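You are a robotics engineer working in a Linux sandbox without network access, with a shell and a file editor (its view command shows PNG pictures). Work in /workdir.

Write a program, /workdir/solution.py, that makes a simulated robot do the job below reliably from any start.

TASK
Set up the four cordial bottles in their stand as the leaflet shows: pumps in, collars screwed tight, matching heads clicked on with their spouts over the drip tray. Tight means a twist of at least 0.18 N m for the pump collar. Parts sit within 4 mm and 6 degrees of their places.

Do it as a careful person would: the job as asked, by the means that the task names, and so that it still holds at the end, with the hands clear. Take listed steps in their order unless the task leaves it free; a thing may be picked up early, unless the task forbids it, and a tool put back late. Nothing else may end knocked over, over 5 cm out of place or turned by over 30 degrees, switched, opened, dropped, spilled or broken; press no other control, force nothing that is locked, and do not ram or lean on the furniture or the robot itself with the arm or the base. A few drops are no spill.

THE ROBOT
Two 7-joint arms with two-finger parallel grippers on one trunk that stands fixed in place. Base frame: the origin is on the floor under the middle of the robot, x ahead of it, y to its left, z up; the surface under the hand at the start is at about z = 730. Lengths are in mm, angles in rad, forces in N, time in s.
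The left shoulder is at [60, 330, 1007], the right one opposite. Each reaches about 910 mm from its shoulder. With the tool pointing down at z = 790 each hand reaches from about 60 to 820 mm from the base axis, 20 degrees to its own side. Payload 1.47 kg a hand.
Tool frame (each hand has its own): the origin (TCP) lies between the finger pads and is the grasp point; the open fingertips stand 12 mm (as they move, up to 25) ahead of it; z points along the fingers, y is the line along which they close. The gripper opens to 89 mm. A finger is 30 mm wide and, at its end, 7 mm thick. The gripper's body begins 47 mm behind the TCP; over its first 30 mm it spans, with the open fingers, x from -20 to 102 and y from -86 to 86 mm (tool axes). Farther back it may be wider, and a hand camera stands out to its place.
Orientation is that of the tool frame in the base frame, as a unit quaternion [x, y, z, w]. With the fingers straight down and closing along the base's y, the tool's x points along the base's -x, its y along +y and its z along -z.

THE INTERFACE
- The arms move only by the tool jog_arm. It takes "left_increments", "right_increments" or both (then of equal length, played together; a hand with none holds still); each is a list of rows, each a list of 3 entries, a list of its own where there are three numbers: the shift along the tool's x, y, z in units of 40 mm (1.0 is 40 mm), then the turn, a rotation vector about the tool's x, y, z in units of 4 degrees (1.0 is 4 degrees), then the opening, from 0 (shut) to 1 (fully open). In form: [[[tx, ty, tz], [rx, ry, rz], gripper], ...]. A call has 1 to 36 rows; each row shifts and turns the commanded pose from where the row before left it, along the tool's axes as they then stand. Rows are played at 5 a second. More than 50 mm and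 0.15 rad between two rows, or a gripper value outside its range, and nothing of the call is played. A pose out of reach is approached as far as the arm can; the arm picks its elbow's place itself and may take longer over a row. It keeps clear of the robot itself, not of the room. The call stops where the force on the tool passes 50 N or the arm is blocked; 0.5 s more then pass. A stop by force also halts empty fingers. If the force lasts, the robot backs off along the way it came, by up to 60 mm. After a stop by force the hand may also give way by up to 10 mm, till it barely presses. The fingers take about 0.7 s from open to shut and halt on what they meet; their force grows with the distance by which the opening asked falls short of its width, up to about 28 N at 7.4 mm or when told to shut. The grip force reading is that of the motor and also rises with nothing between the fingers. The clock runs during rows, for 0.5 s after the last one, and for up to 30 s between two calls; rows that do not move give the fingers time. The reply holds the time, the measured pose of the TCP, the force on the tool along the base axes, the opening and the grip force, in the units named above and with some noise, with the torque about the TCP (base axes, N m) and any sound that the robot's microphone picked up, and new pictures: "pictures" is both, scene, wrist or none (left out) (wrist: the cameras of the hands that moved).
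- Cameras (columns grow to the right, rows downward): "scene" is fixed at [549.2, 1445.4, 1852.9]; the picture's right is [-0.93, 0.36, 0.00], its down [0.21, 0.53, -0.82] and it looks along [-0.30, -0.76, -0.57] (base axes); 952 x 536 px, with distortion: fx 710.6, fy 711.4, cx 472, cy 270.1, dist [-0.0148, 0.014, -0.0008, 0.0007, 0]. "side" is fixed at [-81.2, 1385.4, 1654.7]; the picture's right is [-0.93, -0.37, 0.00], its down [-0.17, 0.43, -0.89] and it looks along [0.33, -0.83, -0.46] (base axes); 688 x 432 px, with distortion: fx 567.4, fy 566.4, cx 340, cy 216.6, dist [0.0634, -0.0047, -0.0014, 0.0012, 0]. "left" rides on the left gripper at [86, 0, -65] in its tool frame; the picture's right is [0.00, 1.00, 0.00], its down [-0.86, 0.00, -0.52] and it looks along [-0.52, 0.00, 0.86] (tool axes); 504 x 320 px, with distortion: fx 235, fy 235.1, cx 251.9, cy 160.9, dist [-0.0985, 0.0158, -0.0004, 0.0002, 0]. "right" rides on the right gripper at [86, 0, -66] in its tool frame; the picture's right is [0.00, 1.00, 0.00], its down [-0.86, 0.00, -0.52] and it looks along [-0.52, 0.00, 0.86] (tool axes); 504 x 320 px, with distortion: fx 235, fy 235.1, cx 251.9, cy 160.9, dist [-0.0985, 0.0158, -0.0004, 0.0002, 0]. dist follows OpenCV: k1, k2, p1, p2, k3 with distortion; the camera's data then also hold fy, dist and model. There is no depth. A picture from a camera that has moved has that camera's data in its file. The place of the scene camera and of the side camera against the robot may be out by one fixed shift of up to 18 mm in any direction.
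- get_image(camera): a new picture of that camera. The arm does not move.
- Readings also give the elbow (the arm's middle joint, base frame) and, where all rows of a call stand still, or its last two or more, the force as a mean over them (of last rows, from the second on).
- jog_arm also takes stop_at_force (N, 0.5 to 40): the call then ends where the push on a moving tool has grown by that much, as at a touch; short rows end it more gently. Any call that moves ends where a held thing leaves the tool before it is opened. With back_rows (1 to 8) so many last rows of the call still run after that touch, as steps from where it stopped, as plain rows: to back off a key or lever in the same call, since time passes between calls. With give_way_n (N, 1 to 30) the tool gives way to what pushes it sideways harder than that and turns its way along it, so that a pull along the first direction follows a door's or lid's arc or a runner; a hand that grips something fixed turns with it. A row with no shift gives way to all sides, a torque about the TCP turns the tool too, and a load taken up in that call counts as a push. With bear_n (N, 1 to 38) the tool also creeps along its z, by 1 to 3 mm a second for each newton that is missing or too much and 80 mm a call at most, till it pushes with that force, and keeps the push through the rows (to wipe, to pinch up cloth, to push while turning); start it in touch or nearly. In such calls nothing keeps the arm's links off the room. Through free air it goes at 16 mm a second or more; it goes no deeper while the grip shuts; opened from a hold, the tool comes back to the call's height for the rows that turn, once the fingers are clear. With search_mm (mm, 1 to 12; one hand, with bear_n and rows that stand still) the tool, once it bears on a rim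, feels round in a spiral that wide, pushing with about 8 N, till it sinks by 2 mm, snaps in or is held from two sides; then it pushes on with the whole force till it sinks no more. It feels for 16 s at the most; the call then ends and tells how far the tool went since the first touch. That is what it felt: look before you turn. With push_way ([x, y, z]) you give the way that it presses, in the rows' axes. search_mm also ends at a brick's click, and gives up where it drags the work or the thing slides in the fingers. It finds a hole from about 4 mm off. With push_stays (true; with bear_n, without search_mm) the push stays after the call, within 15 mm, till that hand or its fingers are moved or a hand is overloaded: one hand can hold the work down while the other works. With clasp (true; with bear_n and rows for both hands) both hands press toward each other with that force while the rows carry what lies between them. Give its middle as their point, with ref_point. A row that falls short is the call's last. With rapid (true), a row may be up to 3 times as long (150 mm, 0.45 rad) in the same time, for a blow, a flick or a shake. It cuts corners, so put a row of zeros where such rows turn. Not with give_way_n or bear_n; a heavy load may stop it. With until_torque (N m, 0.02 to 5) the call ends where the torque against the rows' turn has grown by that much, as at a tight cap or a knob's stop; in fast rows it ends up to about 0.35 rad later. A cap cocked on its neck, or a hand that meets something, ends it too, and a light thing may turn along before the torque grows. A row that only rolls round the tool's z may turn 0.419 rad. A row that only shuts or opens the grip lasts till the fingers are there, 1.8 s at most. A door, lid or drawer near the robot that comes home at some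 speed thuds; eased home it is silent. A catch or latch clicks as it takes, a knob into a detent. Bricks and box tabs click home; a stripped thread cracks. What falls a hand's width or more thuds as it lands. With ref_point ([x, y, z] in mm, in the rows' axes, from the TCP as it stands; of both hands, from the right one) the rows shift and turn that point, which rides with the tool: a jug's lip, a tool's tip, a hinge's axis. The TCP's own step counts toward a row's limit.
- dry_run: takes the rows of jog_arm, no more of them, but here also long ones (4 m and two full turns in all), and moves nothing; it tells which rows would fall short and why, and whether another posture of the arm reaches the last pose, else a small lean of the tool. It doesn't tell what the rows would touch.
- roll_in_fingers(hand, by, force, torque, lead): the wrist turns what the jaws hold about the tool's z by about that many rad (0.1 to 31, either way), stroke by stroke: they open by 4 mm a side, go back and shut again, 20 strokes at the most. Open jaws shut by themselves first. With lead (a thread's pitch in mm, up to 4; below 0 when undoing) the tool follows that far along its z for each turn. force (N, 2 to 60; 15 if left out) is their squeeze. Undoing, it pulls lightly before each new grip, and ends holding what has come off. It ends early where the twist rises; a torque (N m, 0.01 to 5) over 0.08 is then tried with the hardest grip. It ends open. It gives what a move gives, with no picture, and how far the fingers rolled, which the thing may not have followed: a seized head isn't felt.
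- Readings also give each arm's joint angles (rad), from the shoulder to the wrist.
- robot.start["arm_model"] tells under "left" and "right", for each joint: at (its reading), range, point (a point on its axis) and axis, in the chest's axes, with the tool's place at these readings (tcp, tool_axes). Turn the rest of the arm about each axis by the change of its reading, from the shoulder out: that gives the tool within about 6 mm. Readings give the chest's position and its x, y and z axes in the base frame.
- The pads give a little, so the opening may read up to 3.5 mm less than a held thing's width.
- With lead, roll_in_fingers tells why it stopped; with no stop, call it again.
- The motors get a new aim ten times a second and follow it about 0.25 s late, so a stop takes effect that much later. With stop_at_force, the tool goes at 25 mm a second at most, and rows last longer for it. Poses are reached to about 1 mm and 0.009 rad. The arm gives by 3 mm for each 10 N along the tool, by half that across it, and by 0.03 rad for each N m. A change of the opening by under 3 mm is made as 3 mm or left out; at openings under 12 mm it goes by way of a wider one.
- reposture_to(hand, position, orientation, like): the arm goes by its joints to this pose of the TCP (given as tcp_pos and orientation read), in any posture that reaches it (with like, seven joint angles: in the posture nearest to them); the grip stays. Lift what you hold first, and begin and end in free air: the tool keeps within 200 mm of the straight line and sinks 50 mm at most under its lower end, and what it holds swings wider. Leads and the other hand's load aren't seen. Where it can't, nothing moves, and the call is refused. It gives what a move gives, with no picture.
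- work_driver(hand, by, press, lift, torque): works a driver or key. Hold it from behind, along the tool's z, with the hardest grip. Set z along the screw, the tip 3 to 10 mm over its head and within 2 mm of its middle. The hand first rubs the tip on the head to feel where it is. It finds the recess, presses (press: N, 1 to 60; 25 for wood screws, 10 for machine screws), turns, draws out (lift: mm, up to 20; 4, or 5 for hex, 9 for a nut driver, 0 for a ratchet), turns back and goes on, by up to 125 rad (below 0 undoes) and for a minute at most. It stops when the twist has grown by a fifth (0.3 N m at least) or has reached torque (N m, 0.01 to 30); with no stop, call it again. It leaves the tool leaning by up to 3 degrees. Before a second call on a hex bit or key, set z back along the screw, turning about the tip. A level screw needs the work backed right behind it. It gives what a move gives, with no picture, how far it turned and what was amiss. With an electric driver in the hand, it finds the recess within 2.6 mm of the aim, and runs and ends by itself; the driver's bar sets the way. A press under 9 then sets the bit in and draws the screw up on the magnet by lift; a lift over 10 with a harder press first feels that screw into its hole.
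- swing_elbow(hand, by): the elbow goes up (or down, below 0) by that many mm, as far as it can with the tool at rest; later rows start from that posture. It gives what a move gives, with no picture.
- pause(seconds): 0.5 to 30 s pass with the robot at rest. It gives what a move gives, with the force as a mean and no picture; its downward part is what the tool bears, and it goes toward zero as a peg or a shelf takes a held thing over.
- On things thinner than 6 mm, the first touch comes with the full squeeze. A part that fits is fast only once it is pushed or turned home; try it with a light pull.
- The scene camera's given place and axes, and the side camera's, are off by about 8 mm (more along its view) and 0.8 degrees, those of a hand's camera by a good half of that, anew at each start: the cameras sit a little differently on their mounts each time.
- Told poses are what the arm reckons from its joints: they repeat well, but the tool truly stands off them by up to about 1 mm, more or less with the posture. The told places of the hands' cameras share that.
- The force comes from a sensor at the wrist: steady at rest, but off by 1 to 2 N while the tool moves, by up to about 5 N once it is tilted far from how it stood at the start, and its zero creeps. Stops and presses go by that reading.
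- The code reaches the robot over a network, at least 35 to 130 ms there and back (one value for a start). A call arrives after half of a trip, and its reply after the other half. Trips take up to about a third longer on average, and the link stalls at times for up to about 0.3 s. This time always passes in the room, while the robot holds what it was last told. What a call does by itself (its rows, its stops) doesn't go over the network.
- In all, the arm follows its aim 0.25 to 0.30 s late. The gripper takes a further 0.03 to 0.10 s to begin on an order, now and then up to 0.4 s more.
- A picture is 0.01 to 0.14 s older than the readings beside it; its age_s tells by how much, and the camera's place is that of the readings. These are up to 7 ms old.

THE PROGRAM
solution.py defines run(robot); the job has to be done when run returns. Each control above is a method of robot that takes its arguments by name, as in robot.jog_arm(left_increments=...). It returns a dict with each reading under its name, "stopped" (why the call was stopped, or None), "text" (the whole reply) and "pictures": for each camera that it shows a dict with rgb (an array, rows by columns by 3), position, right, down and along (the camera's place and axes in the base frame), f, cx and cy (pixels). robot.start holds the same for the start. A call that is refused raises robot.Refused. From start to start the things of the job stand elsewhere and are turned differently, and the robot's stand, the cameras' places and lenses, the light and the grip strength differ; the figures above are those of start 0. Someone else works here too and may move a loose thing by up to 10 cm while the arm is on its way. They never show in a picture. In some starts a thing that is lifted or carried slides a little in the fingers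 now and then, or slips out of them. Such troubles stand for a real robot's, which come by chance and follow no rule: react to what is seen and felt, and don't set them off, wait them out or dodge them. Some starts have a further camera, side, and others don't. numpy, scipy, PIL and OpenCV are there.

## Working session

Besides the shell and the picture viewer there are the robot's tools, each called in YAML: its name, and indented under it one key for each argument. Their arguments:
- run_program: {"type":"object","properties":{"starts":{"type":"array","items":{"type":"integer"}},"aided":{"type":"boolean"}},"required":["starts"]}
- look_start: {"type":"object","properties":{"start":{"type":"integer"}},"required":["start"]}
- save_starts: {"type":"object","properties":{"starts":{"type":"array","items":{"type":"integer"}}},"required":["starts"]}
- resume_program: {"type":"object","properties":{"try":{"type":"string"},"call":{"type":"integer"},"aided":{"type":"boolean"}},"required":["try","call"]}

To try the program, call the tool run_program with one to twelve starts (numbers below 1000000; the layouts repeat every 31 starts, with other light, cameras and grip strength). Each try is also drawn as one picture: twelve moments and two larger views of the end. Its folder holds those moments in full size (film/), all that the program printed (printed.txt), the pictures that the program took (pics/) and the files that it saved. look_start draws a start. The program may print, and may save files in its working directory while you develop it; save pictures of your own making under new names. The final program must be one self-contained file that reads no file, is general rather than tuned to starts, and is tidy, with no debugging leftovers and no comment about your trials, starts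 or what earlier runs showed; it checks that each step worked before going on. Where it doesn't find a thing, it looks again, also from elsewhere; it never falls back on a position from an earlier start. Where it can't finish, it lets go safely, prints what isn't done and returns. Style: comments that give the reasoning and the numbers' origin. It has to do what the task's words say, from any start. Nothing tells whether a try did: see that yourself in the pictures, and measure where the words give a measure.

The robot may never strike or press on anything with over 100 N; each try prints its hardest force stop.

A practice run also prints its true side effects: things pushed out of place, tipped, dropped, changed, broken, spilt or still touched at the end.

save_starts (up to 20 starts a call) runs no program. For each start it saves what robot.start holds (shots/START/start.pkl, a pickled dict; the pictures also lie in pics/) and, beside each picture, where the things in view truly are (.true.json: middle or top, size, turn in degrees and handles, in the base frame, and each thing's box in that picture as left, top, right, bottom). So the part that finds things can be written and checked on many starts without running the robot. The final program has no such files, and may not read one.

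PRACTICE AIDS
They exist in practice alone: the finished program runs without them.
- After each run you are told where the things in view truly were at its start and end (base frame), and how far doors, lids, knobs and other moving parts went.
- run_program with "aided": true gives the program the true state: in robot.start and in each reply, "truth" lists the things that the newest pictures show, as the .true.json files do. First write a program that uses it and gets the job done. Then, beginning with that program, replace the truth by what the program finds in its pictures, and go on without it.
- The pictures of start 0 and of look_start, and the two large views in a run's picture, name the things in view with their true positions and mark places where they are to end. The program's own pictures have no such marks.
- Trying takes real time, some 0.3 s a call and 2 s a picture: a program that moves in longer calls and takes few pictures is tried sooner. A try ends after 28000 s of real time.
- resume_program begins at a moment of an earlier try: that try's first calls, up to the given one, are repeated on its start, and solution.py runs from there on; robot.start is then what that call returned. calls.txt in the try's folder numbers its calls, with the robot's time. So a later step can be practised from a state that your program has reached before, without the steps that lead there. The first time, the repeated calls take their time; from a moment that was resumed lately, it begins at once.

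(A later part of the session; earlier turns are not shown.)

```bash
cd /workdir && cat src/p1_shapes.py
```

```text
"""Set up four cordial bottles in their stand: bottles, pumps, collars, heads.

Every thing has a measured model made of convex solids. The same models are
fitted to the edges in the hand cameras' pictures and are used to keep the hands
clear of their surroundings. Lengths are in mm; poses are 4 x 4 matrices.
"""
import collections
import functools
import heapq
import itertools

import cv2
import numpy as np
from scipy.spatial import ConvexHull
from scipy.spatial.transform import Rotation

TABLE = 730.0               # given
MAT = TABLE + 6.0           # top of the two grey mats that the parts come on
UP = np.array([0.0, 0.0, 1.0])


# ---------------------------------------------------------------- poses

def shift(x=0.0, y=0.0, z=0.0):
    pose = np.eye(4)
    pose[:3, 3] = x, y, z
    return pose


def turn(axis, degrees):
    pose = np.eye(4)
    pose[:3, :3] = Rotation.from_euler(axis, degrees, degrees=True).as_matrix()
    return pose


def from_step(step):
    """The pose for six numbers: a shift and a rotation vector."""
    pose = shift(*step[:3])
    pose[:3, :3] = cv2.Rodrigues(np.asarray(step[3:], float))[0]
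    return pose


def to_step(pose):
    return np.r_[pose[:3, 3], Rotation.from_matrix(pose[:3, :3]).as_rotvec()]


def inv(pose):
    return np.linalg.inv(pose)


def apply(pose, points):
    """Points carried by one pose, or by each of a stack of poses."""
    return points @ np.swapaxes(pose[..., :3, :3], -1, -2) + pose[..., None, :3, 3]


def norm(vectors):
    return np.linalg.norm(vectors, axis=-1)


def yaw_of(pose):
    return np.degrees(np.arctan2(pose[1, 0], pose[0, 0]))


def tilt_of(pose):
    return np.degrees(np.arccos(np.clip(pose[2, 2], -1, 1)))


def raised(pose, height, way=UP):
    return shift(*(height * way)) @ pose


def wrap(degrees, period=360.0):
    return (degrees + period / 2) % period - period / 2


DOWN = turn("y", 180)       # fingers down, the camera on the robot's side


# ---------------------------------------------------------------- shapes

class Solid:
    """A convex piece: its corner points and the planes that bound it."""

    def __init__(self, *points):
        self.points = np.vstack(points).astype(float)
        self.planes = np.unique(ConvexHull(self.points).equations.round(3), axis=0)


def ring(radius, z, half=0.0):
    """A circle, or a square of that half width whose corners have the radius."""
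    angle = (np.arange(32) + 0.5) * np.pi / 16
    way = np.c_[np.cos(angle), np.sin(angle)]
    return np.c_[radius * way + max(half - radius, 0) * np.sign(way), np.full(32, z)]


def turned(*profile):
    return Solid(*(ring(radius, z) for radius, z in profile))


def box(xs, ys, zs):
    return Solid(list(itertools.product(xs, ys, zs)))


def rectangle(xs, ys, z):
    return np.array([(xs[i], ys[j], z) for i, j in ((0, 0), (1, 0), (1, 1), (0, 1))], float)


def disc(centre, axis, radius):
    across = np.linalg.svd([axis])[2][1:]
    return centre + ring(radius, 0)[::2, :2] @ across


def rod(start, end, radius):
    axis = np.subtract(end, start)
    return Solid(disc(start, axis, radius), disc(end, axis, radius))


class Shape:
    """Solids, closed lines for the sharp edges that show inside their outline, and
    finer lines that only show in the hand."""

    def __init__(self, solids, lines=(), fine=()):
        self.solids, self.lines, self.fine = solids, lines, fine
        self.points = np.vstack([solid.points for solid in solids])
        self.low, self.high = self.points.min(0), self.points.max(0)

    def skin(self):
        """Points about 9 mm apart on the surface, the corners among them."""
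        points = [self.points]
        for solid in self.solids:
            for corners in solid.points[ConvexHull(solid.points).simplices]:
                n = int(norm(corners - np.roll(corners, 1, 0)).max() / 5) + 1
                shares = [(i, j, n - i - j) for i in range(n + 1) for j in range(n + 1 - i)]
                points.append(np.array(shares) @ corners / n)
        points = np.vstack(points)
        return np.vstack([points[np.unique(np.round(points / 9), axis=0, return_index=True)[1]],
                          self.points[np.unique(np.round(self.points / 4), axis=0, return_index=True)[1]]])

    def gap(self, points):
        """How far points are outside the shape at least; below zero inside it."""
        return np.min([(s.planes[:, :3] @ points.T + s.planes[:, 3:]).max(0) for s in self.solids], 0)

    def nearness(self, eye, points, grow):
        """For rays from the eye, the distance to the point over the distance at which
        they meet the grown shape: above 1 it hides the point, at 0 it is missed."""
        rays, nearest = np.float32(points - eye).T, np.zeros(len(points))
        for solid in self.solids:
            outside = solid.planes[:, :3] @ eye + solid.planes[:, 3] - grow + 1e-5
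            cuts = np.float32(solid.planes[:, :3] / -outside[:, None]) @ rays
            enter = cuts[outside > 0].min(0, initial=np.inf)
            leave = cuts[outside < 0].max(0, initial=0)
            nearest = np.maximum(nearest, np.where(enter > leave, enter, 0))
        return nearest


# The sizes below were measured in close, calibrated pictures of each thing.
# Each has its origin under the middle of its foot and z along its axis.
POCKET_X = (-105, -35, 35, 105)     # left to right, seen from the drip tray (-y)
POCKET_Y, POCKET_FLOOR, POCKET_RIM, TRAY = 27.5, 16, 56, 21.5
STAND = Shape([box((-144.1, 144.1), (-11.9, 67), (0, POCKET_RIM)),
               box((-144.1, 144.1), (-67, 0), (0, 16))],
              [rectangle((x - 26.8, x + 26.8), (0.1, 54.9), POCKET_RIM) for x in POCKET_X]
              + [rectangle((-134, 134), (-61.3, -17.5), TRAY)])
SLOT_X = (-93, -31, 31, 93)         # where the rack holds the pumps, 8 above its foot
RACK = Shape([box((-130, 130), (-15, 15), (108, 130)),
              box((-130, -122), (-15, 15), (0, 109)), box((122, 130), (-15, 15), (0, 109))],
             [rectangle((-130, 130), (-15, 15), 130)])
LEAFLET_LEAN = shift(z=4) @ turn("x", -32)
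LEAFLET = Shape([Solid(apply(LEAFLET_LEAN, box(     # many points, as some may be behind a camera
    np.linspace(-213, 213, 9), (0, 4), np.linspace(0, 310, 8)).points))])
BOTTLE = Shape([Solid(ring(5.5, 0, 22.8), ring(8.2, 2.4, 25.5), ring(8.2, 116.4, 25.5), ring(15.8, 123.6)),
                turned((13.4, 120), (13.4, 142))], [ring(10.5, 142), ring(8, 117.7, 23.7)])
PUMP = Shape([turned((3.2, 0), (3.2, 84)), turned((3.2, 78.5), (8.3, 88.3), (8.3, 123)),    # tube, body
              turned((13.1, 121.6), (13.1, 122.6), (12.4, 123.3)),                          # flange
              turned((7.5, 123), (7.5, 140.5), (6.7, 141.3)), turned((4, 140), (4, 161.1), (3, 162.1))],
             [ring(3, 162.1), ring(7.1, 141.1), ring(7.5, 123.3), ring(12.4, 123.3)])
COLLAR = Shape([turned((17.7, 0), (17.7, 17.2), (16.8, 19))], [ring(8.2, 19), ring(14.5, 0)], [ring(16.8, 19)])
HEAD = Shape([turned((10.7, 0), (10.7, 15)), turned((12.8, 13.7), (12.8, 23.3), (11.1, 25)),
              rod((0, -10, 19.4), (0, -50.5, 18.3), 2.85),                      # the spout
              rod((0, -49.5, 18.3), (0, -55.6, 12.2), 2.85)],
             [ring(4.5, 0)], [ring(11.1, 25), ring(12.8, 23.3)])


def resting(shape, turned_by, span):
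    """A way to rest, midway between table and mat height, and the span of yaws that differ."""
    return shift(z=TABLE + 3 - apply(turned_by, shape.points)[:, 2].min()) @ turned_by, span


RESTS = {
    STAND: [(shift(z=TABLE), 360)], LEAFLET: [(shift(z=TABLE), 360)], RACK: [(shift(z=MAT), 180)],
    BOTTLE: [resting(BOTTLE, shift(), 90), resting(BOTTLE, turn("x", 90), 360)],
    PUMP: [(shift(z=MAT + 8), 1), resting(PUMP, turn("y", 85.3), 360)],     # in the rack, or lying
    COLLAR: [resting(COLLAR, turn("y", a), span) for a, span in ((0, 1), (180, 0), (90, 360))],
    HEAD: [resting(HEAD, turn("yx", a), 360) for a in ((0, 0), (180, 0), (82, 10), (-82, 10))]}


def tip_of(width):
    """The fingertips' z: they swing on 55 mm links and stand at 12 when open."""
    return np.sqrt(55.0 ** 2 - (width / 2 - 9) ** 2) - 30.04


def finger_solids(width):
    """For each finger the pad, the plate behind it, the rib on that and the inner link."""
    y, tip, solids = width / 2, tip_of(width), []
    pad = ring(3, 0)[:, :2]
    pad += np.sign(pad) * (11.6, 15.8) + (0, tip - 20.2)
    for side in (-1, 1):
        solids += [Solid(*(np.insert(pad, 1, side * (y + depth), 1) for depth in (0.1, 3))),
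                   box((-15.8, 15.8), (side * (y + 1.9), side * (y + 7.05)), (tip - 39.3, tip - 2.5)),
                   box((-8, 8), (side * (y + 3), side * (y + 13.8)), (tip - 45, tip - 11.8)),
                   link(side, 13.1, (y + 11, tip - 46), (20, -76))]
    return solids


def link(side, half, *pivots):
    return Solid(*(disc((x, side * y, z), (1, 0, 0), 6.1) for x in (-half, half) for y, z in pivots))


@functools.lru_cache(None)
def hand_shape(width):
    """The whole hand at an opening in whole mm, in the tool frame."""
    swing = np.arcsin((width / 2 - 9) / 55) + 0.48
    solids = finger_solids(width) + [
        link(side, 7, (width / 2 + 11, tip_of(width) - 46), (35, -91),
             (35 + 49 * np.sin(swing), -91 + 49 * np.cos(swing))) for side in (-1, 1)]
    body = Solid(*(rectangle((-x, x), (-y, y), z) for x, y, z in (
        (25, 35, -47), (14, 51, -47), (37, 22, -125), (22, 50, -125))), ring(41, -160))
    plug = box((-54, -30), (-16, 16), (-120, -82))
    camera = box((-12, 12), (-12, 12), (-12, 12)).points
    return Shape(solids + [body, plug, rod((30, 0, -122), (85, 0, -86), 6),
                           Solid(apply(shift(90, 0, -83) @ turn("y", -31), camera))])
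```

```bash
cd /workdir && cat src/p2_vision.py
```

```text
class Thing:
    def __init__(self, name, shape, colour=None, pose=None):
        self.name, self.shape, self.colour, self.pose = name, shape, colour, pose
        self.base = None        # the thing that it sits in or on, if any
        self.lay = None         # the pose that it was last picked up from
        self.failed = []        # tool poses at which a grasp of it came to nothing
        self.missed_at = np.zeros(3)    # where a close look last failed to show it

    def at(self, pose):
        return Thing(self.name, self.shape, self.colour, pose)

    def nearness(self, eye, points, grow):
        local = apply(inv(self.pose), np.vstack([eye, points]))
        return self.shape.nearness(local[0], local[1:], grow)

    @property
    def middle(self):
        return apply(self.pose, (self.shape.low + self.shape.high)[None] / 2)[0]

    @property
    def lowest(self):
        return apply(self.pose, self.shape.points)[:, 2].min()

    @property
    def radius(self):
        return norm(self.shape.high - self.shape.low) / 2


# ---------------------------------------------------------------- pictures

FOCAL, CANVAS = 235.0, np.array([568, 352])     # pinhole that holds a hand camera's picture
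PINHOLE = np.array([[FOCAL, 0, CANVAS[0] / 2], [0, FOCAL, CANVAS[1] / 2], [0, 0, 1]])


def sample(image, pixels):
    if not pixels.size:
        return np.zeros(pixels.shape[:2] + image.shape[2:])
    return cv2.remap(image, pixels.astype(np.float32), None, cv2.INTER_LINEAR)


def ramp(value, zero, one):
    return np.clip((value - zero) / (one - zero), 0, 1)


class View:
    """A hand camera's picture, rid of lens distortion, with the camera's pose."""

    def __init__(self, picture, pose, blockers, gain=1.0):
        lens = np.array([[picture["f"], 0, picture["cx"]],
                         [0, picture.get("fy", picture["f"]), picture["cy"]], [0, 0, 1]])
        source = cv2.initUndistortRectifyMap(lens, np.array(picture.get("dist", np.zeros(5))),
                                             None, PINHOLE, CANVAS, cv2.CV_32FC2)[0]
        rgb = np.float32(picture["rgb"]) / 255
        self.rgb = cv2.remap(rgb, source, None, cv2.INTER_CUBIC, borderMode=cv2.BORDER_REPLICATE)
        self.pose, self.gain = pose, gain
        self.masks = {}
        # The palm can show in the lowest rows.
        self.clear = sample(np.ones(rgb.shape[:2], np.uint8)[:-20], source)
        for thing in blockers:
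            self.clear &= 1 - self.silhouette(thing)
        self.clear = cv2.erode(self.clear, np.ones((5, 5), np.uint8))

    @property
    def eye(self):
        return self.pose[:3, 3]

    def project(self, points):
        local = (points - self.eye) @ self.pose[:3, :3]
        return FOCAL * local[..., :2] / np.maximum(local[..., 2:], 1) + CANVAS / 2

    def ahead(self, points):
        """Those of the points that lie well in front of the camera."""
        return points[(points - self.eye) @ self.pose[:3, 2] > 0.2 * norm(points - self.eye) + 12]

    def silhouette(self, thing):
        image = np.zeros(CANVAS[::-1], np.uint8)
        for solid in thing.shape.solids:
            points = self.ahead(apply(thing.pose, solid.points))
            if len(points):
                hull = cv2.convexHull(np.int32(16 * self.project(points)))
                cv2.fillConvexPoly(image, hull, 1, shift=4)
        return image

    def depth(self, things):
        """The distance from the camera to the nearest of the things, for each pixel."""
        image = np.full(CANVAS[::-1], 1e4, np.float32)
        for thing in things:
            rows, columns = np.nonzero(self.silhouette(thing))
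            rays = np.c_[np.c_[columns, rows] - CANVAS / 2, np.full(len(rows), FOCAL)]
            near = thing.nearness(self.eye, apply(self.pose, rays / norm(rays)[:, None]), 1.0)
            image[rows, columns] = np.minimum(image[rows, columns], 1 / (near + 1e-4))
        return image

    def mask(self, colour):
        """How much each pixel looks like that colour, from 0 to 1."""
        if colour not in self.masks:
            self.masks[colour] = np.float32(colour_mask(self.rgb * self.gain, colour))
        return self.masks[colour]


def colour_mask(rgb, colour):
    """The limits lie between the colours as measured with the table's wood at WOOD:
    hue 3 red, 26 the stand, 35 the table, 47 yellow, 139 green, 181 teal."""
    rgb = np.float32(np.clip(cv2.GaussianBlur(rgb, None, 0.5), 0.01, None))
    hue, saturation, value = cv2.split(cv2.cvtColor(rgb, cv2.COLOR_RGB2HSV))

    def band(centre, half, fade):
        return ramp(abs(wrap(hue - centre)), half + fade, half) * ramp(value * saturation, 0.04, 0.09)

    # Grey things differ from their background only by degree, so these masks are slopes.
    if colour == "black":
        return 1.6 * ramp(np.log(value), -0.3, -3.0) * ramp(value * saturation, 0.2, 0.07)
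    if colour == "white":
        return ramp(np.log(rgb.min(2)), -1.3, -0.1) * ramp(saturation, 0.5, 0.2)
    if colour == "pale":        # white, also in shade or tinged by light from the wood
        return ramp(saturation - 0.1 * band(42, 12, 8), 0.26, 0.16) * ramp(value, 0.15, 0.25)
    if colour == "edge":
        step = cv2.morphologyEx(rgb, cv2.MORPH_GRADIENT, np.ones((3, 3), np.uint8))
        return ramp(norm(step), 0.05, 0.15) * cv2.dilate(ramp(saturation, 0.25, 0.15), None)
    if colour == "yellow":      # near the wood in hue, but far purer
        pure = ramp((rgb[..., 1] - rgb[..., 2]) / value, 0.42, 0.54) * band(50, 12, 5)
        return np.maximum(pure, band(56, 11, 4) * ramp(saturation, 0.25, 0.4))
    centre, half, fade, pale = {"red": (0, 10, 6, 0.25), "brown": (24, 5, 3, 0.25),
                                "green": (132, 24, 8, 0.15), "teal": (181, 14, 8, 0.15)}[colour]
    return band(centre, half, fade) * ramp(saturation, pale, pale + 0.2)


WOOD = np.array([0.68, 0.55, 0.36])


def white_balance(views):
    """Gains that bring the table's wood, the brighter and redder half of what the
    views show at table height, to WOOD."""
    grid = np.stack(np.meshgrid(np.arange(380, 720, 8), np.arange(-550, 600, 8), TABLE), -1)[:, :, 0]
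    rgb = np.vstack([sample(v.rgb, v.project(grid))[sample(v.clear, v.project(grid)) > 0]
                     for v in views])
    rgb = rgb[rgb[:, 1] > np.percentile(rgb[:, 1], 30)]
    redness = rgb[:, 0] / (rgb[:, 2] + 0.01)
    return WOOD / np.median(rgb[redness > np.median(redness)], axis=0)


def outline(thing, view, others=()):
    """Points 2 px apart on a thing's visible edges, with their normals in the
    picture, and whether they are on its border against the background."""
    points, normals = [np.zeros((0, 3))], [np.zeros((0, 2))]
    lines = [*thing.shape.lines, *(thing.shape.fine if norm(thing.middle - view.eye) < 200 else ())]
    for corners, solid in [(solid.points, True) for solid in thing.shape.solids] + [(line, False) for line in lines]:
        corners = view.ahead(apply(thing.pose, corners))
        if len(corners) < 4:
            continue
        pixels = view.project(corners)
        order = cv2.convexHull(np.float32(pixels), returnPoints=False)[:, 0] if solid \
            else np.arange(len(corners))
        order = np.r_[order, order[0]]
        sides = np.diff(pixels[order], axis=0)
        length = np.r_[0, np.cumsum(norm(sides) + 1e-6)]
        along = np.arange(0, length[-1], 2.0)
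        points.append(np.stack([np.interp(along, length, c) for c in corners[order].T], 1))
        normals.append(sides[np.searchsorted(length, along, "right") - 1, ::-1] * (1, -1))
    points, normals = np.vstack(points), np.vstack(normals)
    normals /= norm(normals)[:, None] + 1e-9

    seen = sample(view.clear, view.project(points)[None])[0] > 0
    seen &= thing.nearness(view.eye, points, -0.15) < 1
    for other in others:
        if other is not thing and in_front(other, thing, view):
            seen &= other.nearness(view.eye, points, 1.0) < 1.02
    points, normals = points[seen], normals[seen]
    beside = points + normals @ view.pose[:3, :2].T * 1.5 / FOCAL * norm(points - view.eye)[:, None]
    return points, normals, thing.nearness(view.eye, beside, 0) == 0


def in_front(other, thing, view):
    ray, offset = thing.middle - view.eye, other.middle - view.eye
    part = np.clip(offset @ ray / (ray @ ray), 0, 1)
    return norm(offset - part * ray) < other.radius + part * thing.radius


# ---------------------------------------------------------------- fitting

class Edges:
    """Edge strength in a picture along the normals through a thing's outline."""

    def __init__(self, thing, view, others, reach, by_colour=False):
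        self.view = view
        points, normals, border = outline(thing, view, others)
        glare = thing.shape is COLLAR and norm(thing.middle - view.eye) < 260   # as bright as the mat
        pale = by_colour and thing.shape is PUMP                                # it hardly differs from grey
        by_colour = by_colour and not glare and thing.colour not in ("edge", "white")
        keep = border if by_colour else np.ones(len(points), bool)
        self.points, self.normals, self.start = points[keep], normals[keep], view.project(points[keep])
        self.offsets = np.arange(-reach - 1, reach + 1.1, 0.5)
        if not keep.any():
            return
        taps = np.arange(-reach - 1.5, reach + 1.6, 0.5)
        pixels = self.start[:, None] + taps[:, None] * self.normals[:, None]
        tangents = self.normals[:, None, ::-1] * (0.7, -0.7)
        image = view.mask(thing.colour) if by_colour else view.rgb
        values = sum(sample(image, pixels + k * tangents) for k in (-1, 0, 1)) / 3
        fall = values[:, :-2] - values[:, 2:]
        self.strength = 0.2 * np.maximum(fall, 0) if by_colour else norm(fall)
        before, here, after = self.strength[:, :-2], self.strength[:, 1:-1], self.strength[:, 2:]
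        peak = (here > before) & (here >= after)
        self.peaks = self.offsets[1:-1] + peak * 0.25 * (after - before) \
            / np.maximum(2 * here - before - after, 1e-6)
        # Grain makes steps of up to 0.02 a pixel; from 0.06 on, an edge is plain.
        self.trust = peak * here ** 2 / (here ** 2 + 0.04 ** 2)
        self.appeal = peak * here ** 0.7
        if pale:
            self.trust *= sample(view.mask("pale"), pixels[:, 2:-2] - 2 * self.normals[:, None])

    def moved(self, motion):
        return ((self.view.project(apply(motion, self.points)) - self.start) * self.normals).sum(-1)

    def match(self, motion, spread):
        """For each point, the way to the likeliest edge, and a weight for it."""
        miss = self.peaks - self.moved(motion)[:, None]
        best = (self.appeal * np.exp(-0.5 * (miss / (1.5 * spread)) ** 2)).argmax(1)
        chosen = np.arange(len(best)), best
        return miss[chosen], self.trust[chosen] / (1 + (miss[chosen] / spread) ** 2)


def fit(sights, frame, sigma, others=(), reach=8):
    """The motion that brings things onto the edges in pictures. `sights` pairs views
    with things at their expected poses, which they may leave together by about `sigma`
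    along and about the axes of `frame`. The search narrows from `reach` pixels: first to
    the border of a thing's colour, which is hard to mistake, then to the sharp edges."""
    nudges = np.array([0.05] * 3 + [5e-4] * 3)
    step, prior = np.zeros(6), np.diag(1 / np.square(np.maximum(sigma, 1e-5)))
    first = sights[0][1][0]
    if first.shape in (PUMP, COLLAR):       # their turn about their own axis can't be seen
        prior[3:, 3:] += 1e8 * np.outer(*[first.pose[:3, 2] @ frame[:3, :3]] * 2)

    def motion(step):
        return frame @ from_step(step) @ inv(frame)

    for pixels in (r for r in (30, 20, 13, 8, 4, 2, 1.2) if r <= reach):
        start, edges = motion(step), []
        for view, things in sights:
            moved = [thing.at(start @ thing.pose) for thing in things]
            edges += [Edges(thing, view, [*others, *moved], pixels, pixels > 2) for thing in moved]
        edges = [e for e in edges if len(e.points)]
        for spread in pixels * np.array([0.8, 0.6, 0.45, 0.35]) if edges else ():
            motions = np.array([motion(step + d) for d in np.vstack([np.zeros(6), np.diag(nudges)])]) @ inv(start)
            moved = np.hstack([e.moved(motions) for e in edges])
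            slope = (moved[1:] - moved[0]) / nudges[:, None]
            miss, weight = np.hstack([e.match(motions[0], spread) for e in edges])
            weight /= max(spread, 1) ** 2
            step += np.linalg.solve(slope * weight @ slope.T + prior, slope * weight @ miss - prior @ step)
    return motion(step)


def fitted(thing, views, frame, sigma, others=(), reach=8):
    return thing.at(fit([(view, [thing]) for view in views], frame, sigma, others, reach) @ thing.pose)


def matched(things, views, others, by_colour=False):
    """The share of the outline of one or more things that lies on edges, or on their colours'
    borders. A match on one side only, as along a mat's edge, is discounted, and twenty
    points count as missed, so that a mere glimpse proves little."""
    total, count = 0.0, 20
    for thing, view in itertools.product(np.atleast_1d(things), views):
        edges = Edges(thing, view, others, 2, by_colour)
        if len(edges.points):
            weight = edges.match(np.eye(4), 1.3 if by_colour else 0.8)[1]
            total += max(weight.sum() - norm((weight - weight.mean()) @ edges.normals), 0)
            count += len(weight)
    return total / count


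def agreement(things, views, others):
    """From 0 to 1, how well both edges and colours bear out that the things are there."""
    return np.sqrt(matched(things, views, others) * matched(things, views, others, True))


def spun(part, views, span=180):
    """A fit loses a head's thin spout if that is 10 degrees off. So where the colour shows
    the spout in another direction, this gives the head's pose turned that way, in a list."""
    if part.shape is not HEAD:
        return []
    yaws, votes = np.arange(-span, span, 2), 0
    poses = np.array([part.pose @ turn("z", yaw) for yaw in yaws])
    for view, (aside, weight) in itertools.product(views, ((0, 2), (-7, -1), (7, -1))):
        pixels = view.project(apply(poses, np.linspace((aside, -26, 19), (aside, -50, 18.3), 9)))
        votes += weight * (sample(view.mask(part.colour), pixels) * sample(view.clear, pixels)).sum(1)
    return [poses[np.argmax(votes)]] if abs(yaws[np.argmax(votes)]) > 4 else []


def wrong_end(collar, views):
    """Whether a collar really lies end for end. The outline is the same both ways, but the light steps
    all round the 16 mm hole in its top, or, by over 0.17 more in its logarithm, round the 29 mm mouth."""
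    rings = np.array([ring(radius, 0) for radius in (6.4, 10, 12.4, 16)])
    votes = 0.0
    for view in views:
        eye, steps = apply(inv(collar.pose), view.eye[None])[0], []
        for centre in itertools.product((-1.3, 0, 1.3), (-1.3, 0, 1.3), [COLLAR.high[2] * (eye[2] > 0)]):
            pixels = view.project(apply(collar.pose, rings + centre))
            light = np.log(sample(view.rgb, pixels).clip(0).sum(2) + 0.05)
            steps.append(np.percentile(abs(light[1::2] - light[::2]), 35, axis=1))
        hole, mouth = np.max(steps, 0)
        if abs(eye[2]) > 0.4 * norm(eye) and sample(view.clear, pixels).mean() > 0.8:
            votes += np.sign(eye[2]) * (mouth - hole - 0.17)
    return votes > 0


def levelled(part):
    """The part turned into the nearest plain rest, and by how many degrees it is tipped from that."""
    upward = max((rest[2, :3] for rest, _ in RESTS[part.shape]), key=lambda up: up @ part.pose[2, :3])
    level = Rotation.align_vectors([UP], [part.pose[:3, :3] @ upward])[0].as_rotvec()
    return part.at(from_step(np.r_[part.middle, level]) @ shift(*-part.middle) @ part.pose), np.degrees(norm(level))


def settle(part, views, others, reach=8):
    """Fit a part that lies about. It may be tipped from a mat's edge down to the table, which
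    makes 11 degrees or more; a fit within 7 degrees of a plain rest is levelled. Pictures
    tell height poorly, so it is only used to choose between the table and a mat."""
    for pixels in (reach, 2):
        part = fitted(part, views, shift(*part.middle), (15, 15, 3, 0.15, 0.15, 0.3), others, pixels)
    level, tipped = levelled(part)
    part = level if tipped < 7 else part
    if part.lowest < MAT + 4:
        part.pose = raised(part.pose, (MAT if part is level and part.lowest > TABLE + 3 else TABLE) - part.lowest)
    return fitted(part, views, shift(*part.middle), (15, 15, 0, 0, 0, 0.3), others, min(reach, 4))


# ---------------------------------------------------------------- searching

CELL = 4.0
CORE = {BOTTLE: 60, PUMP: 110, COLLAR: 9.5, HEAD: 13}       # how far up its axis a part's bulk is
GRID = np.stack(np.meshgrid(np.arange(180, 1140, CELL), np.arange(-760, 800, CELL), indexing="ij"), -1)


@functools.lru_cache(None)
def probes(shape, number):
    """Points in a resting shape and points beside it, as seen from above."""
    rest = RESTS[shape][number][0]
    if shape is RACK:           # grey on grey: known by the edges of its bar alone
        edge = np.array([(x, y, 130) for x in range(-130, 131, 10) for y in (-15, 15)]
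                        + [(x, y, 130) for x in (-130, 130) for y in range(-12, 13, 3)])
        return apply(rest, edge), apply(rest, np.vstack([edge * (1.07, 1.6, 1), edge * (0.93, 0.4, 1)]))
    if shape is LEAFLET:        # only its margin is plain white
        margin = np.array([(x, 0, -150) for x in range(-200, 201, 16)]
                          + [(x, 0, z) for x in (-207, 207) for z in range(-140, 0, 14)])
        return [apply(rest @ LEAFLET_LEAN @ shift(z=156), margin * scale) for scale in (1, 1.08)]
    # The stand's tray is not brown, and a pump's thin tube hardly shows.
    solids = {STAND: shape.solids[:1], PUMP: shape.solids[2 - number:]}.get(shape, shape.solids)
    thing, random = Thing("", Shape(solids), pose=rest), np.random.default_rng(0)
    inner = apply(rest, np.vstack([random.dirichlet(np.full(len(s.points), 2 / len(s.points)),
                                                    48 // len(solids)) @ s.points for s in solids]))
    angle = 2.4 * np.arange(len(inner))

    def walked_out(grow):
        points = inner.copy()
        for _ in range(450):
            within = thing.nearness(1e5 * UP, points, grow) > 0
            points[within, :2] += np.c_[np.cos(angle), np.sin(angle)][within]
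        return points

    return np.vstack([inner, walked_out(-1.9)]), walked_out(6)


def search(thing, riders, views, others, wanted, lift):
    """Likely poses for things of this look on the table, or `lift` above it. The pictures
    vote on a grid for the colour, and each way of resting is swept over the votes at all
    turns. Bottles that ride on the thing hide much of it, so their colours count too."""
    depths = [np.where(view.clear, view.depth(others), 0) for view in views]

    @functools.lru_cache(None)
    def votes(colour, z):
        points = np.float32(np.insert(GRID, 2, z, -1))
        total, count = 0, 0.5   # half a vote against, so that barely seen places lose
        for view, depth in zip(views, depths):
            pixels = view.project(points)
            seen = sample(depth, pixels) > norm(points - view.eye) - 6
            total, count = total + seen * sample(view.mask(colour), pixels), count + seen
        return (np.pad(np.float32(total / count), 75),
                np.pad(np.float32((total + 0.25) / count) ** 2, 75, constant_values=1))

    def mean_vote(points, layer, colour=thing.colour):
        return sum(votes(colour, int(z * CELL))[layer][75 + i:75 + i + len(GRID), 75 + j:75 + j + GRID.shape[1]]
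                   for i, j, z in np.int32(np.round(points / CELL))) / len(points)

    for number, (rest, span) in enumerate(RESTS[thing.shape]):
        inner, outer = probes(thing.shape, number)
        middle = inner[:, :2].mean(0)
        peaks = []
        for yaw in np.arange(0, span, np.degrees(2 * CELL / norm(inner[:, :2] - middle).max())):
            spin = turn("z", yaw) @ shift(*-middle, lift)
            score = mean_vote(apply(spin, inner), 0) - np.sqrt(mean_vote(apply(spin, outer), 1))
            for bottle in (rider for rider in riders if rider.shape is BOTTLE):
                points = apply(spin @ rest @ inv(thing.pose) @ bottle.pose, ring(20, 100)[::4])
                score += mean_vote(points, 0, bottle.colour) / 2
            for _ in range(wanted + 2):
                i, j = np.unravel_index(score.argmax(), score.shape)
                peaks.append((score[i, j], shift(*GRID[i, j]) @ spin))
                cv2.circle(score, (j, i), 6, -9, -1)
        tried = []
        for _, place in sorted(peaks, key=lambda peak: -peak[0]):
            points = apply(place, inner)
            if len(tried) < wanted + 3 and all(norm(points - p).mean() > 25 for p in tried):
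                tried.append(points)
                yield place @ rest


@functools.lru_cache(None)
def shells(shape):
    """Points 1.5 under a shape's surface, as many for each of its solids, and then points 5 over it."""
    points = np.random.default_rng(0).uniform(shape.low - 6, shape.high + 6, (100000, 3))
    gaps = np.array([Shape([solid]).gap(points) for solid in shape.solids])
    return np.float32([point for level in (-1.5, 5) for number in range(len(gaps)) for point in points[
        (abs(gaps.min(0) - level) < 0.7) & (gaps.argmin(0) == number)][:120 // len(gaps)]])


def likeness(part, turns, places, sights):
    """For many poses, how fully the part's colour fills it in all views, less what is round it in all."""
    total, count = 0, 0.5
    for view, depth in sights:
        local = np.float32(view.pose[:3, :3].T @ turns) @ shells(part.shape).T \
            + np.float32((places - view.eye) @ view.pose[:3, :3])[..., None]
        pixels = np.dstack([FOCAL * local[:, i] / local[:, 2].clip(1) + int(CANVAS[i] / 2) for i in (0, 1)])
        seen = sample(depth, pixels) > np.sqrt((local ** 2).sum(1)) - 6
        total, count = total + seen * sample(view.mask(part.colour), pixels), count + seen
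    inner = part.shape.gap(shells(part.shape)) < 0
    return (total / count)[:, inner].mean(1) - W*np.sqrt((((total + 0.25) / count)[:, ~inner] ** 2).mean(1))


W=0.7


def tumbled(part, sights):
    """Likely poses for a part that has fallen about there and may lean on things any way up. Poses
    at random are jostled, each keeps what makes it better, and the worse ones drop out by and by."""
    random, core = np.random.default_rng(0), np.array([0, 0, CORE[part.shape]])
    turns = Rotation.from_quat(random.normal(size=(1500, 4))).as_matrix()
    turns[:300] = part.pose[:3, :3]
    centres = apply(part.pose, core[None]) + random.normal(0, 6 + part.radius / 12, (1500, 3))
    scores = likeness(part, turns, centres - turns @ core, sights)
    for count, spread in zip(np.geomspace(400, 30, 30).astype(int), np.geomspace(1, 0.25, 30)):
        best = np.argsort(-scores)[:count]
        turns, centres, scores = turns[best], centres[best], scores[best]
        steps = random.normal(size=(count, 6)) * spread * random.uniform(0.2, 1.2, (count, 1))
        steps *= np.r_[4, 4, 4 + part.radius / 8, np.full(3, 12 / part.radius)]
        steps[::5] = random.normal(size=steps[::5].shape) * (0, 0, 0, 0, 0, 2)      # a leap about its axis
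        steps[1::10, 3:] = random.normal(size=steps[1::10, 3:].shape) * 2           # or about any
        new_turns = turns @ Rotation.from_rotvec(steps[:, 3:]).as_matrix()
        new_centres = centres + (turns @ steps[:, :3, None])[..., 0]
        new_scores = likeness(part, new_turns, new_centres - new_turns @ core, sights)
        better = new_scores > scores
        turns[better], centres[better], scores[better] = new_turns[better], new_centres[better], new_scores[better]
    poses, ends = [], np.array([(0, 0, 0), (0, -50 * (part.shape is HEAD), part.shape.high[2])])
    for number in np.argsort(-scores):
        pose = shift(*centres[number] - turns[number] @ core)
        pose[:3, :3] = turns[number]
        if all(norm(apply(pose - other, ends)).max() > 12 for other in poses) and scores[number] > 0.0:
            poses.append(pose)
    return poses[:4]


def unexplained(thing, views, others):
    """Each view with the depth up to which it could show the thing. Things of its colour hide what is before them."""
    for view in views:
        alike = [view.silhouette(other) for other in others if other.colour == thing.colour or other.shape is LEAFLET]
        yield view, view.depth(others) * view.clear * (sum(alike) == 0)


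def calibrate(views, widths, mount):
    """The camera's true pose on the hand, from how it sees the fingers. It is off the
    told one by some 4 mm and 0.3 degrees along and about each axis."""
    fingers = [[Thing("fingers", Shape(finger_solids(w)), "black", np.eye(4))] for w in widths]
    return inv(fit(list(zip(views, fingers)), mount, [4] * 3 + [0.005] * 3, reach=30)) @ mount


def true_up(views, things, mount):
    """The fingers fix the camera's direction only roughly. Things of known height, seen
    from opposite sides, correct it. The views are changed to suit."""
    tools = [view.pose @ inv(mount) for view in views]
    for view in views:
        view.pose = mount
    sights = [(view, [thing.at(inv(tool) @ thing.pose) for thing in things]) for view, tool in zip(views, tools)]
    mount = inv(fit(sights, shift(z=10), (0, 0, 0, 0.005, 0.005, 0.005), reach=4)) @ mount
    for view, tool in zip(views, tools):
        view.pose = tool @ mount
    return mount
```

```bash
cd /workdir && sed -n 1,300p src/p3_arm.py
```

```text
# ---------------------------------------------------------------- the arms

OPEN, EMPTY = 89.0, 3.0     # the full opening, and less than the thinnest part's width
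TOUCH = 6                   # N; the reading is off by up to 2 while the arm moves
STRIDE = 20                 # the longest row, which makes 100 mm a second


class Mishap(Exception):
    """A step did not go as expected. After a new look round it can be tried again."""


class Refusal(Mishap):
    """The robot would not make a move."""


def unsteady(joints):
    """From 0 to 1. With the wrist straight, two of its joints turn about one line and the arm can sway."""
    return ramp(abs(joints[..., 5]), 0.35, 0.15)


class Arm:
    def __init__(self, robot, readings, side):
        self.robot, self.readings, self.side = robot, readings, side
        model = robot.start["arm_model"][side]
        chest = shift(*readings["chest position"])
        chest[:3, :3] = np.transpose(readings["chest axes"])
        self.zero, self.limits = np.array(model["at"]), np.array(model["range"])
        self.pivots = apply(chest, np.array(model["point"]))
        self.axes = model["axis"] / norm(model["axis"])[:, None] @ chest[:3, :3].T
        self.tool = chest @ shift(*model["tcp"])
        self.tool[:3, :3] @= Rotation.from_matrix(np.transpose(model["tool_axes"])).as_matrix()
        self.opening = OPEN                 # as last asked for
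        self.load = self.grasp = None       # the held thing, and how it was taken
        self.hold = None                    # its pose in the tool frame
        self.mount = self.gain = None       # the camera's pose there, and its white balance

    @property
    def pose(self):
        pose = shift(*self.read("tcp_pos"))
        pose[:3, :3] = Rotation.from_quat(self.read("orientation")).as_matrix()
        return pose

    @property
    def width(self):
        return float(self.read("gripper_width"))

    def read(self, name):
        return np.array(self.readings[f"{self.side}_{name}"])

    def call(self, control, **arguments):
        try:
            reply = getattr(self.robot, control)(**arguments)
        except self.robot.Refused as refusal:
            raise Refusal(f"the {self.side} arm refused a move: {refusal}") from refusal
        self.readings.update(reply)
        if self.load and (self.width < EMPTY or "left the tool" in (reply["stopped"] or "")):
            lost, self.load.pose, self.load = self.load.name, None, None
            raise Mishap(f"the {lost} has slipped out of the fingers")
        if self.load:
            self.load.pose = self.pose @ self.hold
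        return reply

    def play(self, poses, **options):
        """One row for the step from each of the poses to the next."""
        steps = [to_step(inv(a) @ b) for a, b in itertools.pairwise(poses)]
        rows = [[(step[:3] / 40).tolist(), (np.degrees(step[3:]) / 4).tolist(), self.opening / OPEN]
                for step in steps]
        return self.call("jog_arm", **{f"{self.side}_increments": rows}, **options)

    def jog(self, pose, pace=0.1, **options):
        """A straight line, turning by `pace` rad a row at most. It is reckoned from the measured
        pose, so a move that goes on the way the last one went also takes out the joints' slack."""
        move = to_step(inv(self.pose) @ pose)
        count = int(max(norm(move[:3]) / STRIDE, norm(move[3:]) / pace)) + 1
        return self.play([from_step(share * move) for share in np.linspace(0, 1, count + 1)], **options)

    def carry(self, joints):
        """Go the way of a swing at a fraction of its speed, since a part that slips out keeps that speed."""
        def way(count):
            return self.forward(np.linspace(self.read("joint angles"), joints, count + 1))[0]

        paces = [to_step(inv(a @ point) @ b @ point).reshape(2, 3) / ((STRIDE,), (0.12,))
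                 for a, b in itertools.pairwise(way(10)) for point in (self.hold, np.eye(4))]
        poses = way(int(10 * norm(paces).max()) + 1)
        for first in range(0, len(poses) - 1, 36):
            if reason := self.play(poses[first:first + 37])["stopped"]:
                raise Mishap(f"the {self.side} arm was stopped on its way: {reason}")

    def grip(self, opening):
        self.opening = min(float(opening), OPEN)
        self.jog(self.pose)

    def swing(self, pose, joints, splits=3):
        """Go by the joints. Where the robot refuses a swing, its two halves are
        tried, and at the last a short piece is jogged."""
        try:
            reply = self.call("reposture_to", hand=self.side, position=pose[:3, 3].tolist(),
                              orientation=Rotation.from_matrix(pose[:3, :3]).as_quat().tolist(),
                              like=joints.tolist()) if splits >= 0 else self.jog(pose)
        except Refusal:
            if splits < 0:
                raise
            middle = (self.read("joint angles") + joints) / 2
            self.swing(self.forward(middle[None])[0][0], middle, splits - 1)
            return self.swing(pose, joints, splits - 1)
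        if reply["stopped"]:
            raise Mishap(f"the {self.side} arm was stopped on its way: {reply['stopped']}")

    def snapshot(self):
        """A picture, and the hand as it stood then."""
        return self.jog(self.pose, pictures="wrist")["pictures"][self.side], self.hand()

    def hand(self):
        return Thing("hand", hand_shape(round(self.width)), pose=self.pose)

    def forward(self, joints):
        """For rows of joint angles the tool's pose, and each joint's point and axis."""
        pose, pivots, axes = np.tile(np.eye(4), (len(joints), 1, 1)), [], []
        for angle, pivot, axis in zip((joints - self.zero).T[..., None, None], self.pivots, self.axes):
            pivots.append(apply(pose, pivot[None])[:, 0])
            axes.append(pose[:, :3, :3] @ axis)
            twist = np.zeros((4, 4))
            twist[:3] = np.c_[np.cross(np.eye(3), axis), np.cross(pivot, axis)]
            pose = pose @ (np.eye(4) + np.sin(angle) * twist + (1 - np.cos(angle)) * (twist @ twist))
        return pose @ self.tool, np.stack(pivots, 1), np.stack(axes, 1)

    def forearm(self, joints):
        """The middles of balls of radius 55 that hold the arm from the elbow to the hand. It bulges
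        outward along the axes of the elbow and the wrist; the right arm is the left one's mirror image."""
        tool, pivots, axes = self.forward(joints)
        axes = axes if self.side == "left" else -axes
        elbow = np.array([(0, 0), (45, 0)]) @ axes[:, 3:5]
        wrist = np.array([(0, 0), (0, 42), (40, 45), (80, 42),
                          (120, 22), (160, 0), (205, 0), (250, 10)]) @ axes[:, 4:6]
        return np.hstack([pivots[:, 3:4] + elbow, pivots[:, 5:6] + wrist, pivots[:, 6:],
                          apply(tool, np.array([(0, 0, -200), (0, 0, -245)]))])

    def solve(self, poses, margin=1.0):
        """Joint angles for the poses, and which are in reach with a margin for corrections.
        The third joint stays at zero: that keeps the elbow high and away from the trunk."""
        poses = np.array(poses)
        joints = np.tile([0, 0.1, 0, 1.5, 0, 1.2, 0.0], (len(poses), 1))
        wanted = poses[:, :3, 3] - 200 * poses[:, :3, 2] - self.pivots[0]
        now = self.forward(joints[:1])[0][0, :3, 3] - self.pivots[0]
        joints[:, 0] = (np.arctan2(wanted[:, 1], wanted[:, 0]) - np.arctan2(now[1], now[0])) * self.axes[0, 2]
        free = [0, 1, 3, 4, 5]
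        for _ in range(16):
            tool, pivots, axes = self.forward(joints)
            slope = np.dstack([np.cross(axes, tool[:, None, :3, 3] - pivots) / 300,
                               np.cross(axes, tool[:, None, :3, 2])])[:, free]
            miss = np.hstack([(poses - tool)[:, :3, 3] / 300, (poses - tool)[:, :3, 2]])
            step = np.linalg.solve(slope @ np.swapaxes(slope, 1, 2) + 1e-3 * np.eye(5), slope @ miss[..., None])
            joints[:, free] += np.clip(step[..., 0], -0.3, 0.3)
        joints[:, 6] = np.arctan2((np.cross(tool[:, :3, 0], poses[:, :3, 0]) * axes[:, 6]).sum(1),
                                  (tool[:, :3, 0] * poses[:, :3, 0]).sum(1))
        stretch = norm(pivots[:, 5] - pivots[:, 0])
        slack = norm(pivots[:, 3] - pivots[:, 0]) + norm(pivots[:, 5] - pivots[:, 3]) - stretch
        spare = np.minimum(joints - self.limits[:, 0], self.limits[:, 1] - joints).min(1)
        # Neither at a joint's end, nor stretched out straight, nor folded against the robot.
        return joints, (norm(miss) < 1e-3) & (spare > 0.15 * margin) & (slack > 8 * margin) \
            & (stretch > 215 + 15 * margin) & (pivots[:, 5, 0] > 170 + 20 * margin)


# ---------------------------------------------------------------- the scene

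COLOURS = ("teal", "green", "red", "yellow")    # the leaflet's order: mint, lime, cherry, lemon
# Things agree with their pictures by 0.35 to 0.7, in glare or shadow by 0.25. The best
# look-alike on the whole table stays under 0.25, the best at a given place under 0.15.
SEEN, FAINT, THERE = 0.28, 0.22, 0.19


def tool_at(x, y, z, yaw, lean=0.0):
    """A tool pose; with a lean above zero the fingers point away from the camera's side."""
    return shift(x, y, z) @ turn("z", yaw) @ turn("y", -lean) @ DOWN


# Poses above everything on the table that show all of it in reach, from three sides.
LOOKOUTS = {"left": [(400, 120, 1080, 0, -10), (500, 230, 1070, 270), (480, 200, 1080, 90),
                     (400, 420, 1090, 345, -10)],
            "right": [(480, -130, 1060, 270), (480, -180, 1060, 90), (480, -450, 1050, 90),
                      (540, -330, 1050, 30, -10), (400, -420, 1070, 15, -12)]}


class Scene:
    """What is known of the table, and moving and looking about in it."""

    def __init__(self, robot):
        readings = dict(robot.start)
        self.arms = [Arm(robot, readings, side) for side in ("left", "right")]
        self.stand, self.rack = Thing("stand", STAND, "brown"), Thing("pump rack", RACK, "edge")
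        self.bottles = {c: Thing(f"{c} bottle", BOTTLE, c) for c in COLOURS}
        self.pumps = [Thing("pump", PUMP, "white") for _ in COLOURS]
        self.collars = [Thing("collar", COLLAR, "black") for _ in COLOURS]
        self.heads = {c: Thing(f"{c} head", HEAD, c) for c in COLOURS}
        self.leaflet = Thing("leaflet", LEAFLET, "white")
        self.things = [self.stand, self.rack, self.leaflet,
                       *self.bottles.values(), *self.pumps, *self.heads.values(), *self.collars]

    def other_arm(self, arm):
        return self.arms[arm is self.arms[0]]

    def holder(self, thing):
        return next((arm for arm in self.arms if arm.load is thing), None)

    def known(self, *but):
        return [thing for thing in self.things if thing.pose is not None and thing not in but]

    def riders(self, thing):
        return [rider for rider in self.known() if rider.base is thing]

    def move(self, thing, pose):
        """Note a thing's new pose; what sits on it goes along."""
        for rider in self.riders(thing):
            rider.pose = pose @ inv(thing.pose) @ rider.pose
        thing.pose = pose

    # ---- keeping clear

    def obstacles(self, arm):
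        return self.known(arm.load) + [self.other_arm(arm).hand()]

    @staticmethod
    def gaps(points, obstacles, far=40.0):
        """For each row of points, its least distance to the obstacles, up to `far`."""
        flat = points.reshape(-1, 3)
        least, low, high = np.full(len(flat), far), flat.min(0) - far, flat.max(0) + far
        for thing in obstacles:
            corners = apply(thing.pose, thing.shape.points)
            if (corners.min(0) < high).all() and (corners.max(0) > low).all():
                local = apply(inv(thing.pose), flat)
                near = ((local > thing.shape.low - far) & (local < thing.shape.high + far)).all(1)
                least[near] = np.minimum(least[near], thing.shape.gap(local[near]))
        return least.reshape(points.shape[:-1]).min(-1)

    def clearance(self, arm, joints, width, obstacles, floor=MAT):
        """The room round the hand and the forearm in these postures. The floor's height is known well,
        so the fingertips may come closer to it. Far to the side of the things there may be a wall."""
        hand, forearm = apply(arm.forward(joints)[0], hand_shape(round(width)).skin), arm.forearm(joints)
        sides = [-350, 350] + [thing.middle[1] for thing in self.known()]
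        return np.min([self.gaps(hand, obstacles), 4 * (hand[..., 2].min(1) - floor - 2),
                       self.gaps(forearm, obstacles, 95.0) - 55, forearm[..., 2].min(1) - MAT - 55,
                       forearm[..., 1].min(1) - min(sides) + 150, max(sides) + 150 - forearm[..., 1].max(1)], 0)

    def room(self, arm, joints):
        """The room round the arm as it is now, and round its load."""
        obstacles = self.obstacles(arm)
        room = self.clearance(arm, joints, arm.width, obstacles)
        if arm.load:
            load = apply(arm.forward(joints)[0] @ arm.hold, arm.load.shape.skin)
            room = np.min([room, self.gaps(load, obstacles), load[..., 2].min(1) - MAT], 0)
        return room

    @staticmethod
    def hidden(point, eyes, obstacles):
        return np.max([thing.nearness(point, eyes, 3) for thing in obstacles], 0) > 1

    def peril(self, points):
        """How bad it would be to lose a load with these points. It tumbles about as far as it falls or is tall.
        The table's edge is some 290 before the rack, and from the rack on a hand finds little room."""
        height, inside = points[..., 2].min(-1) - TABLE, points[..., 0].mean(-1) - self.rack.pose[0, 3] + 290
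        tumble = np.maximum(height, 1.2 * np.ptp(points[..., 2], axis=-1)).clip(80, 180)
        return ramp(height, 70, 200) + 6 * ramp(inside / tumble, 1, -0.3) + 2 * ramp(inside, 200, 290)

    def route(self, arm, target, cramped):
        """Postures to swing through, if any. Swings keep a berth, except near the two ends. An empty
        hand keeps high, above things that may have been moved; a load is kept low and over the table."""
        poses, berth = [target], 22 if arm.load and not cramped else 15
        if arm.load:
            climb = arm.load.at(target @ arm.hold).lowest - arm.load.lowest
            poses += [shift(*share * (arm.pose - target)[:2, 3]) @ shift(x, 0, z) @ target
                      for share in (0.1, 0.4, 0.7) for x in (-110, 0, 110) for z in (0, 12 - climb)]
        for end in (arm.pose, target):
            inward = (arm.pivots[0] - end[:3, 3]) * (1, 1, 0)
            poses += [raised(raised(end, back, inward / norm(inward)), rise) for back in (0, 60, 130)
                      for rise in np.unique(np.clip(1100 - end[2, 3], 0, (60, 100, 130, 170, 220)))]
            if cramped:
                poses += [raised(end, far, -end[:3, 2]) for far in (30, 80)]
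                poses += [shift(*aside) @ end for far, rise in ((30, 30), (70, 10), (70, 70))
                          for aside in ring(far, rise)[::4]]
        joints, reached = arm.solve(poses, 0.3)
        if not reached[0]:
            raise Mishap(f"a pose is out of the {arm.side} arm's reach")
        nodes = np.vstack([arm.read("joint angles"), joints[reached]])
        load = apply(arm.hold, arm.load.shape.points[::20]) if arm.load else np.zeros((0, 3))
        marks = np.vstack([load, hand_shape(round(arm.width)).points[::40]])

        def trail(a, b, count):
            return apply(arm.forward(np.linspace(nodes[a], nodes[b], count))[0], marks)

        def cost(a, b):
            points = trail(a, b, 9)
            steps = np.diff(points, axis=0)
            if arm.load:
                risk, run = self.peril(points[:, :len(load)]), steps[:, :len(load)]
            else:
                risk, run = ramp(points[..., 2].min(1), 930, 860), steps[..., :2]
            return 40 + 30 * abs(nodes[a] - nodes[b]).max() + norm(steps).mean(1).sum() \
                + 1.5 * norm(run).mean(1) @ (risk[1:] + risk[:-1])
```

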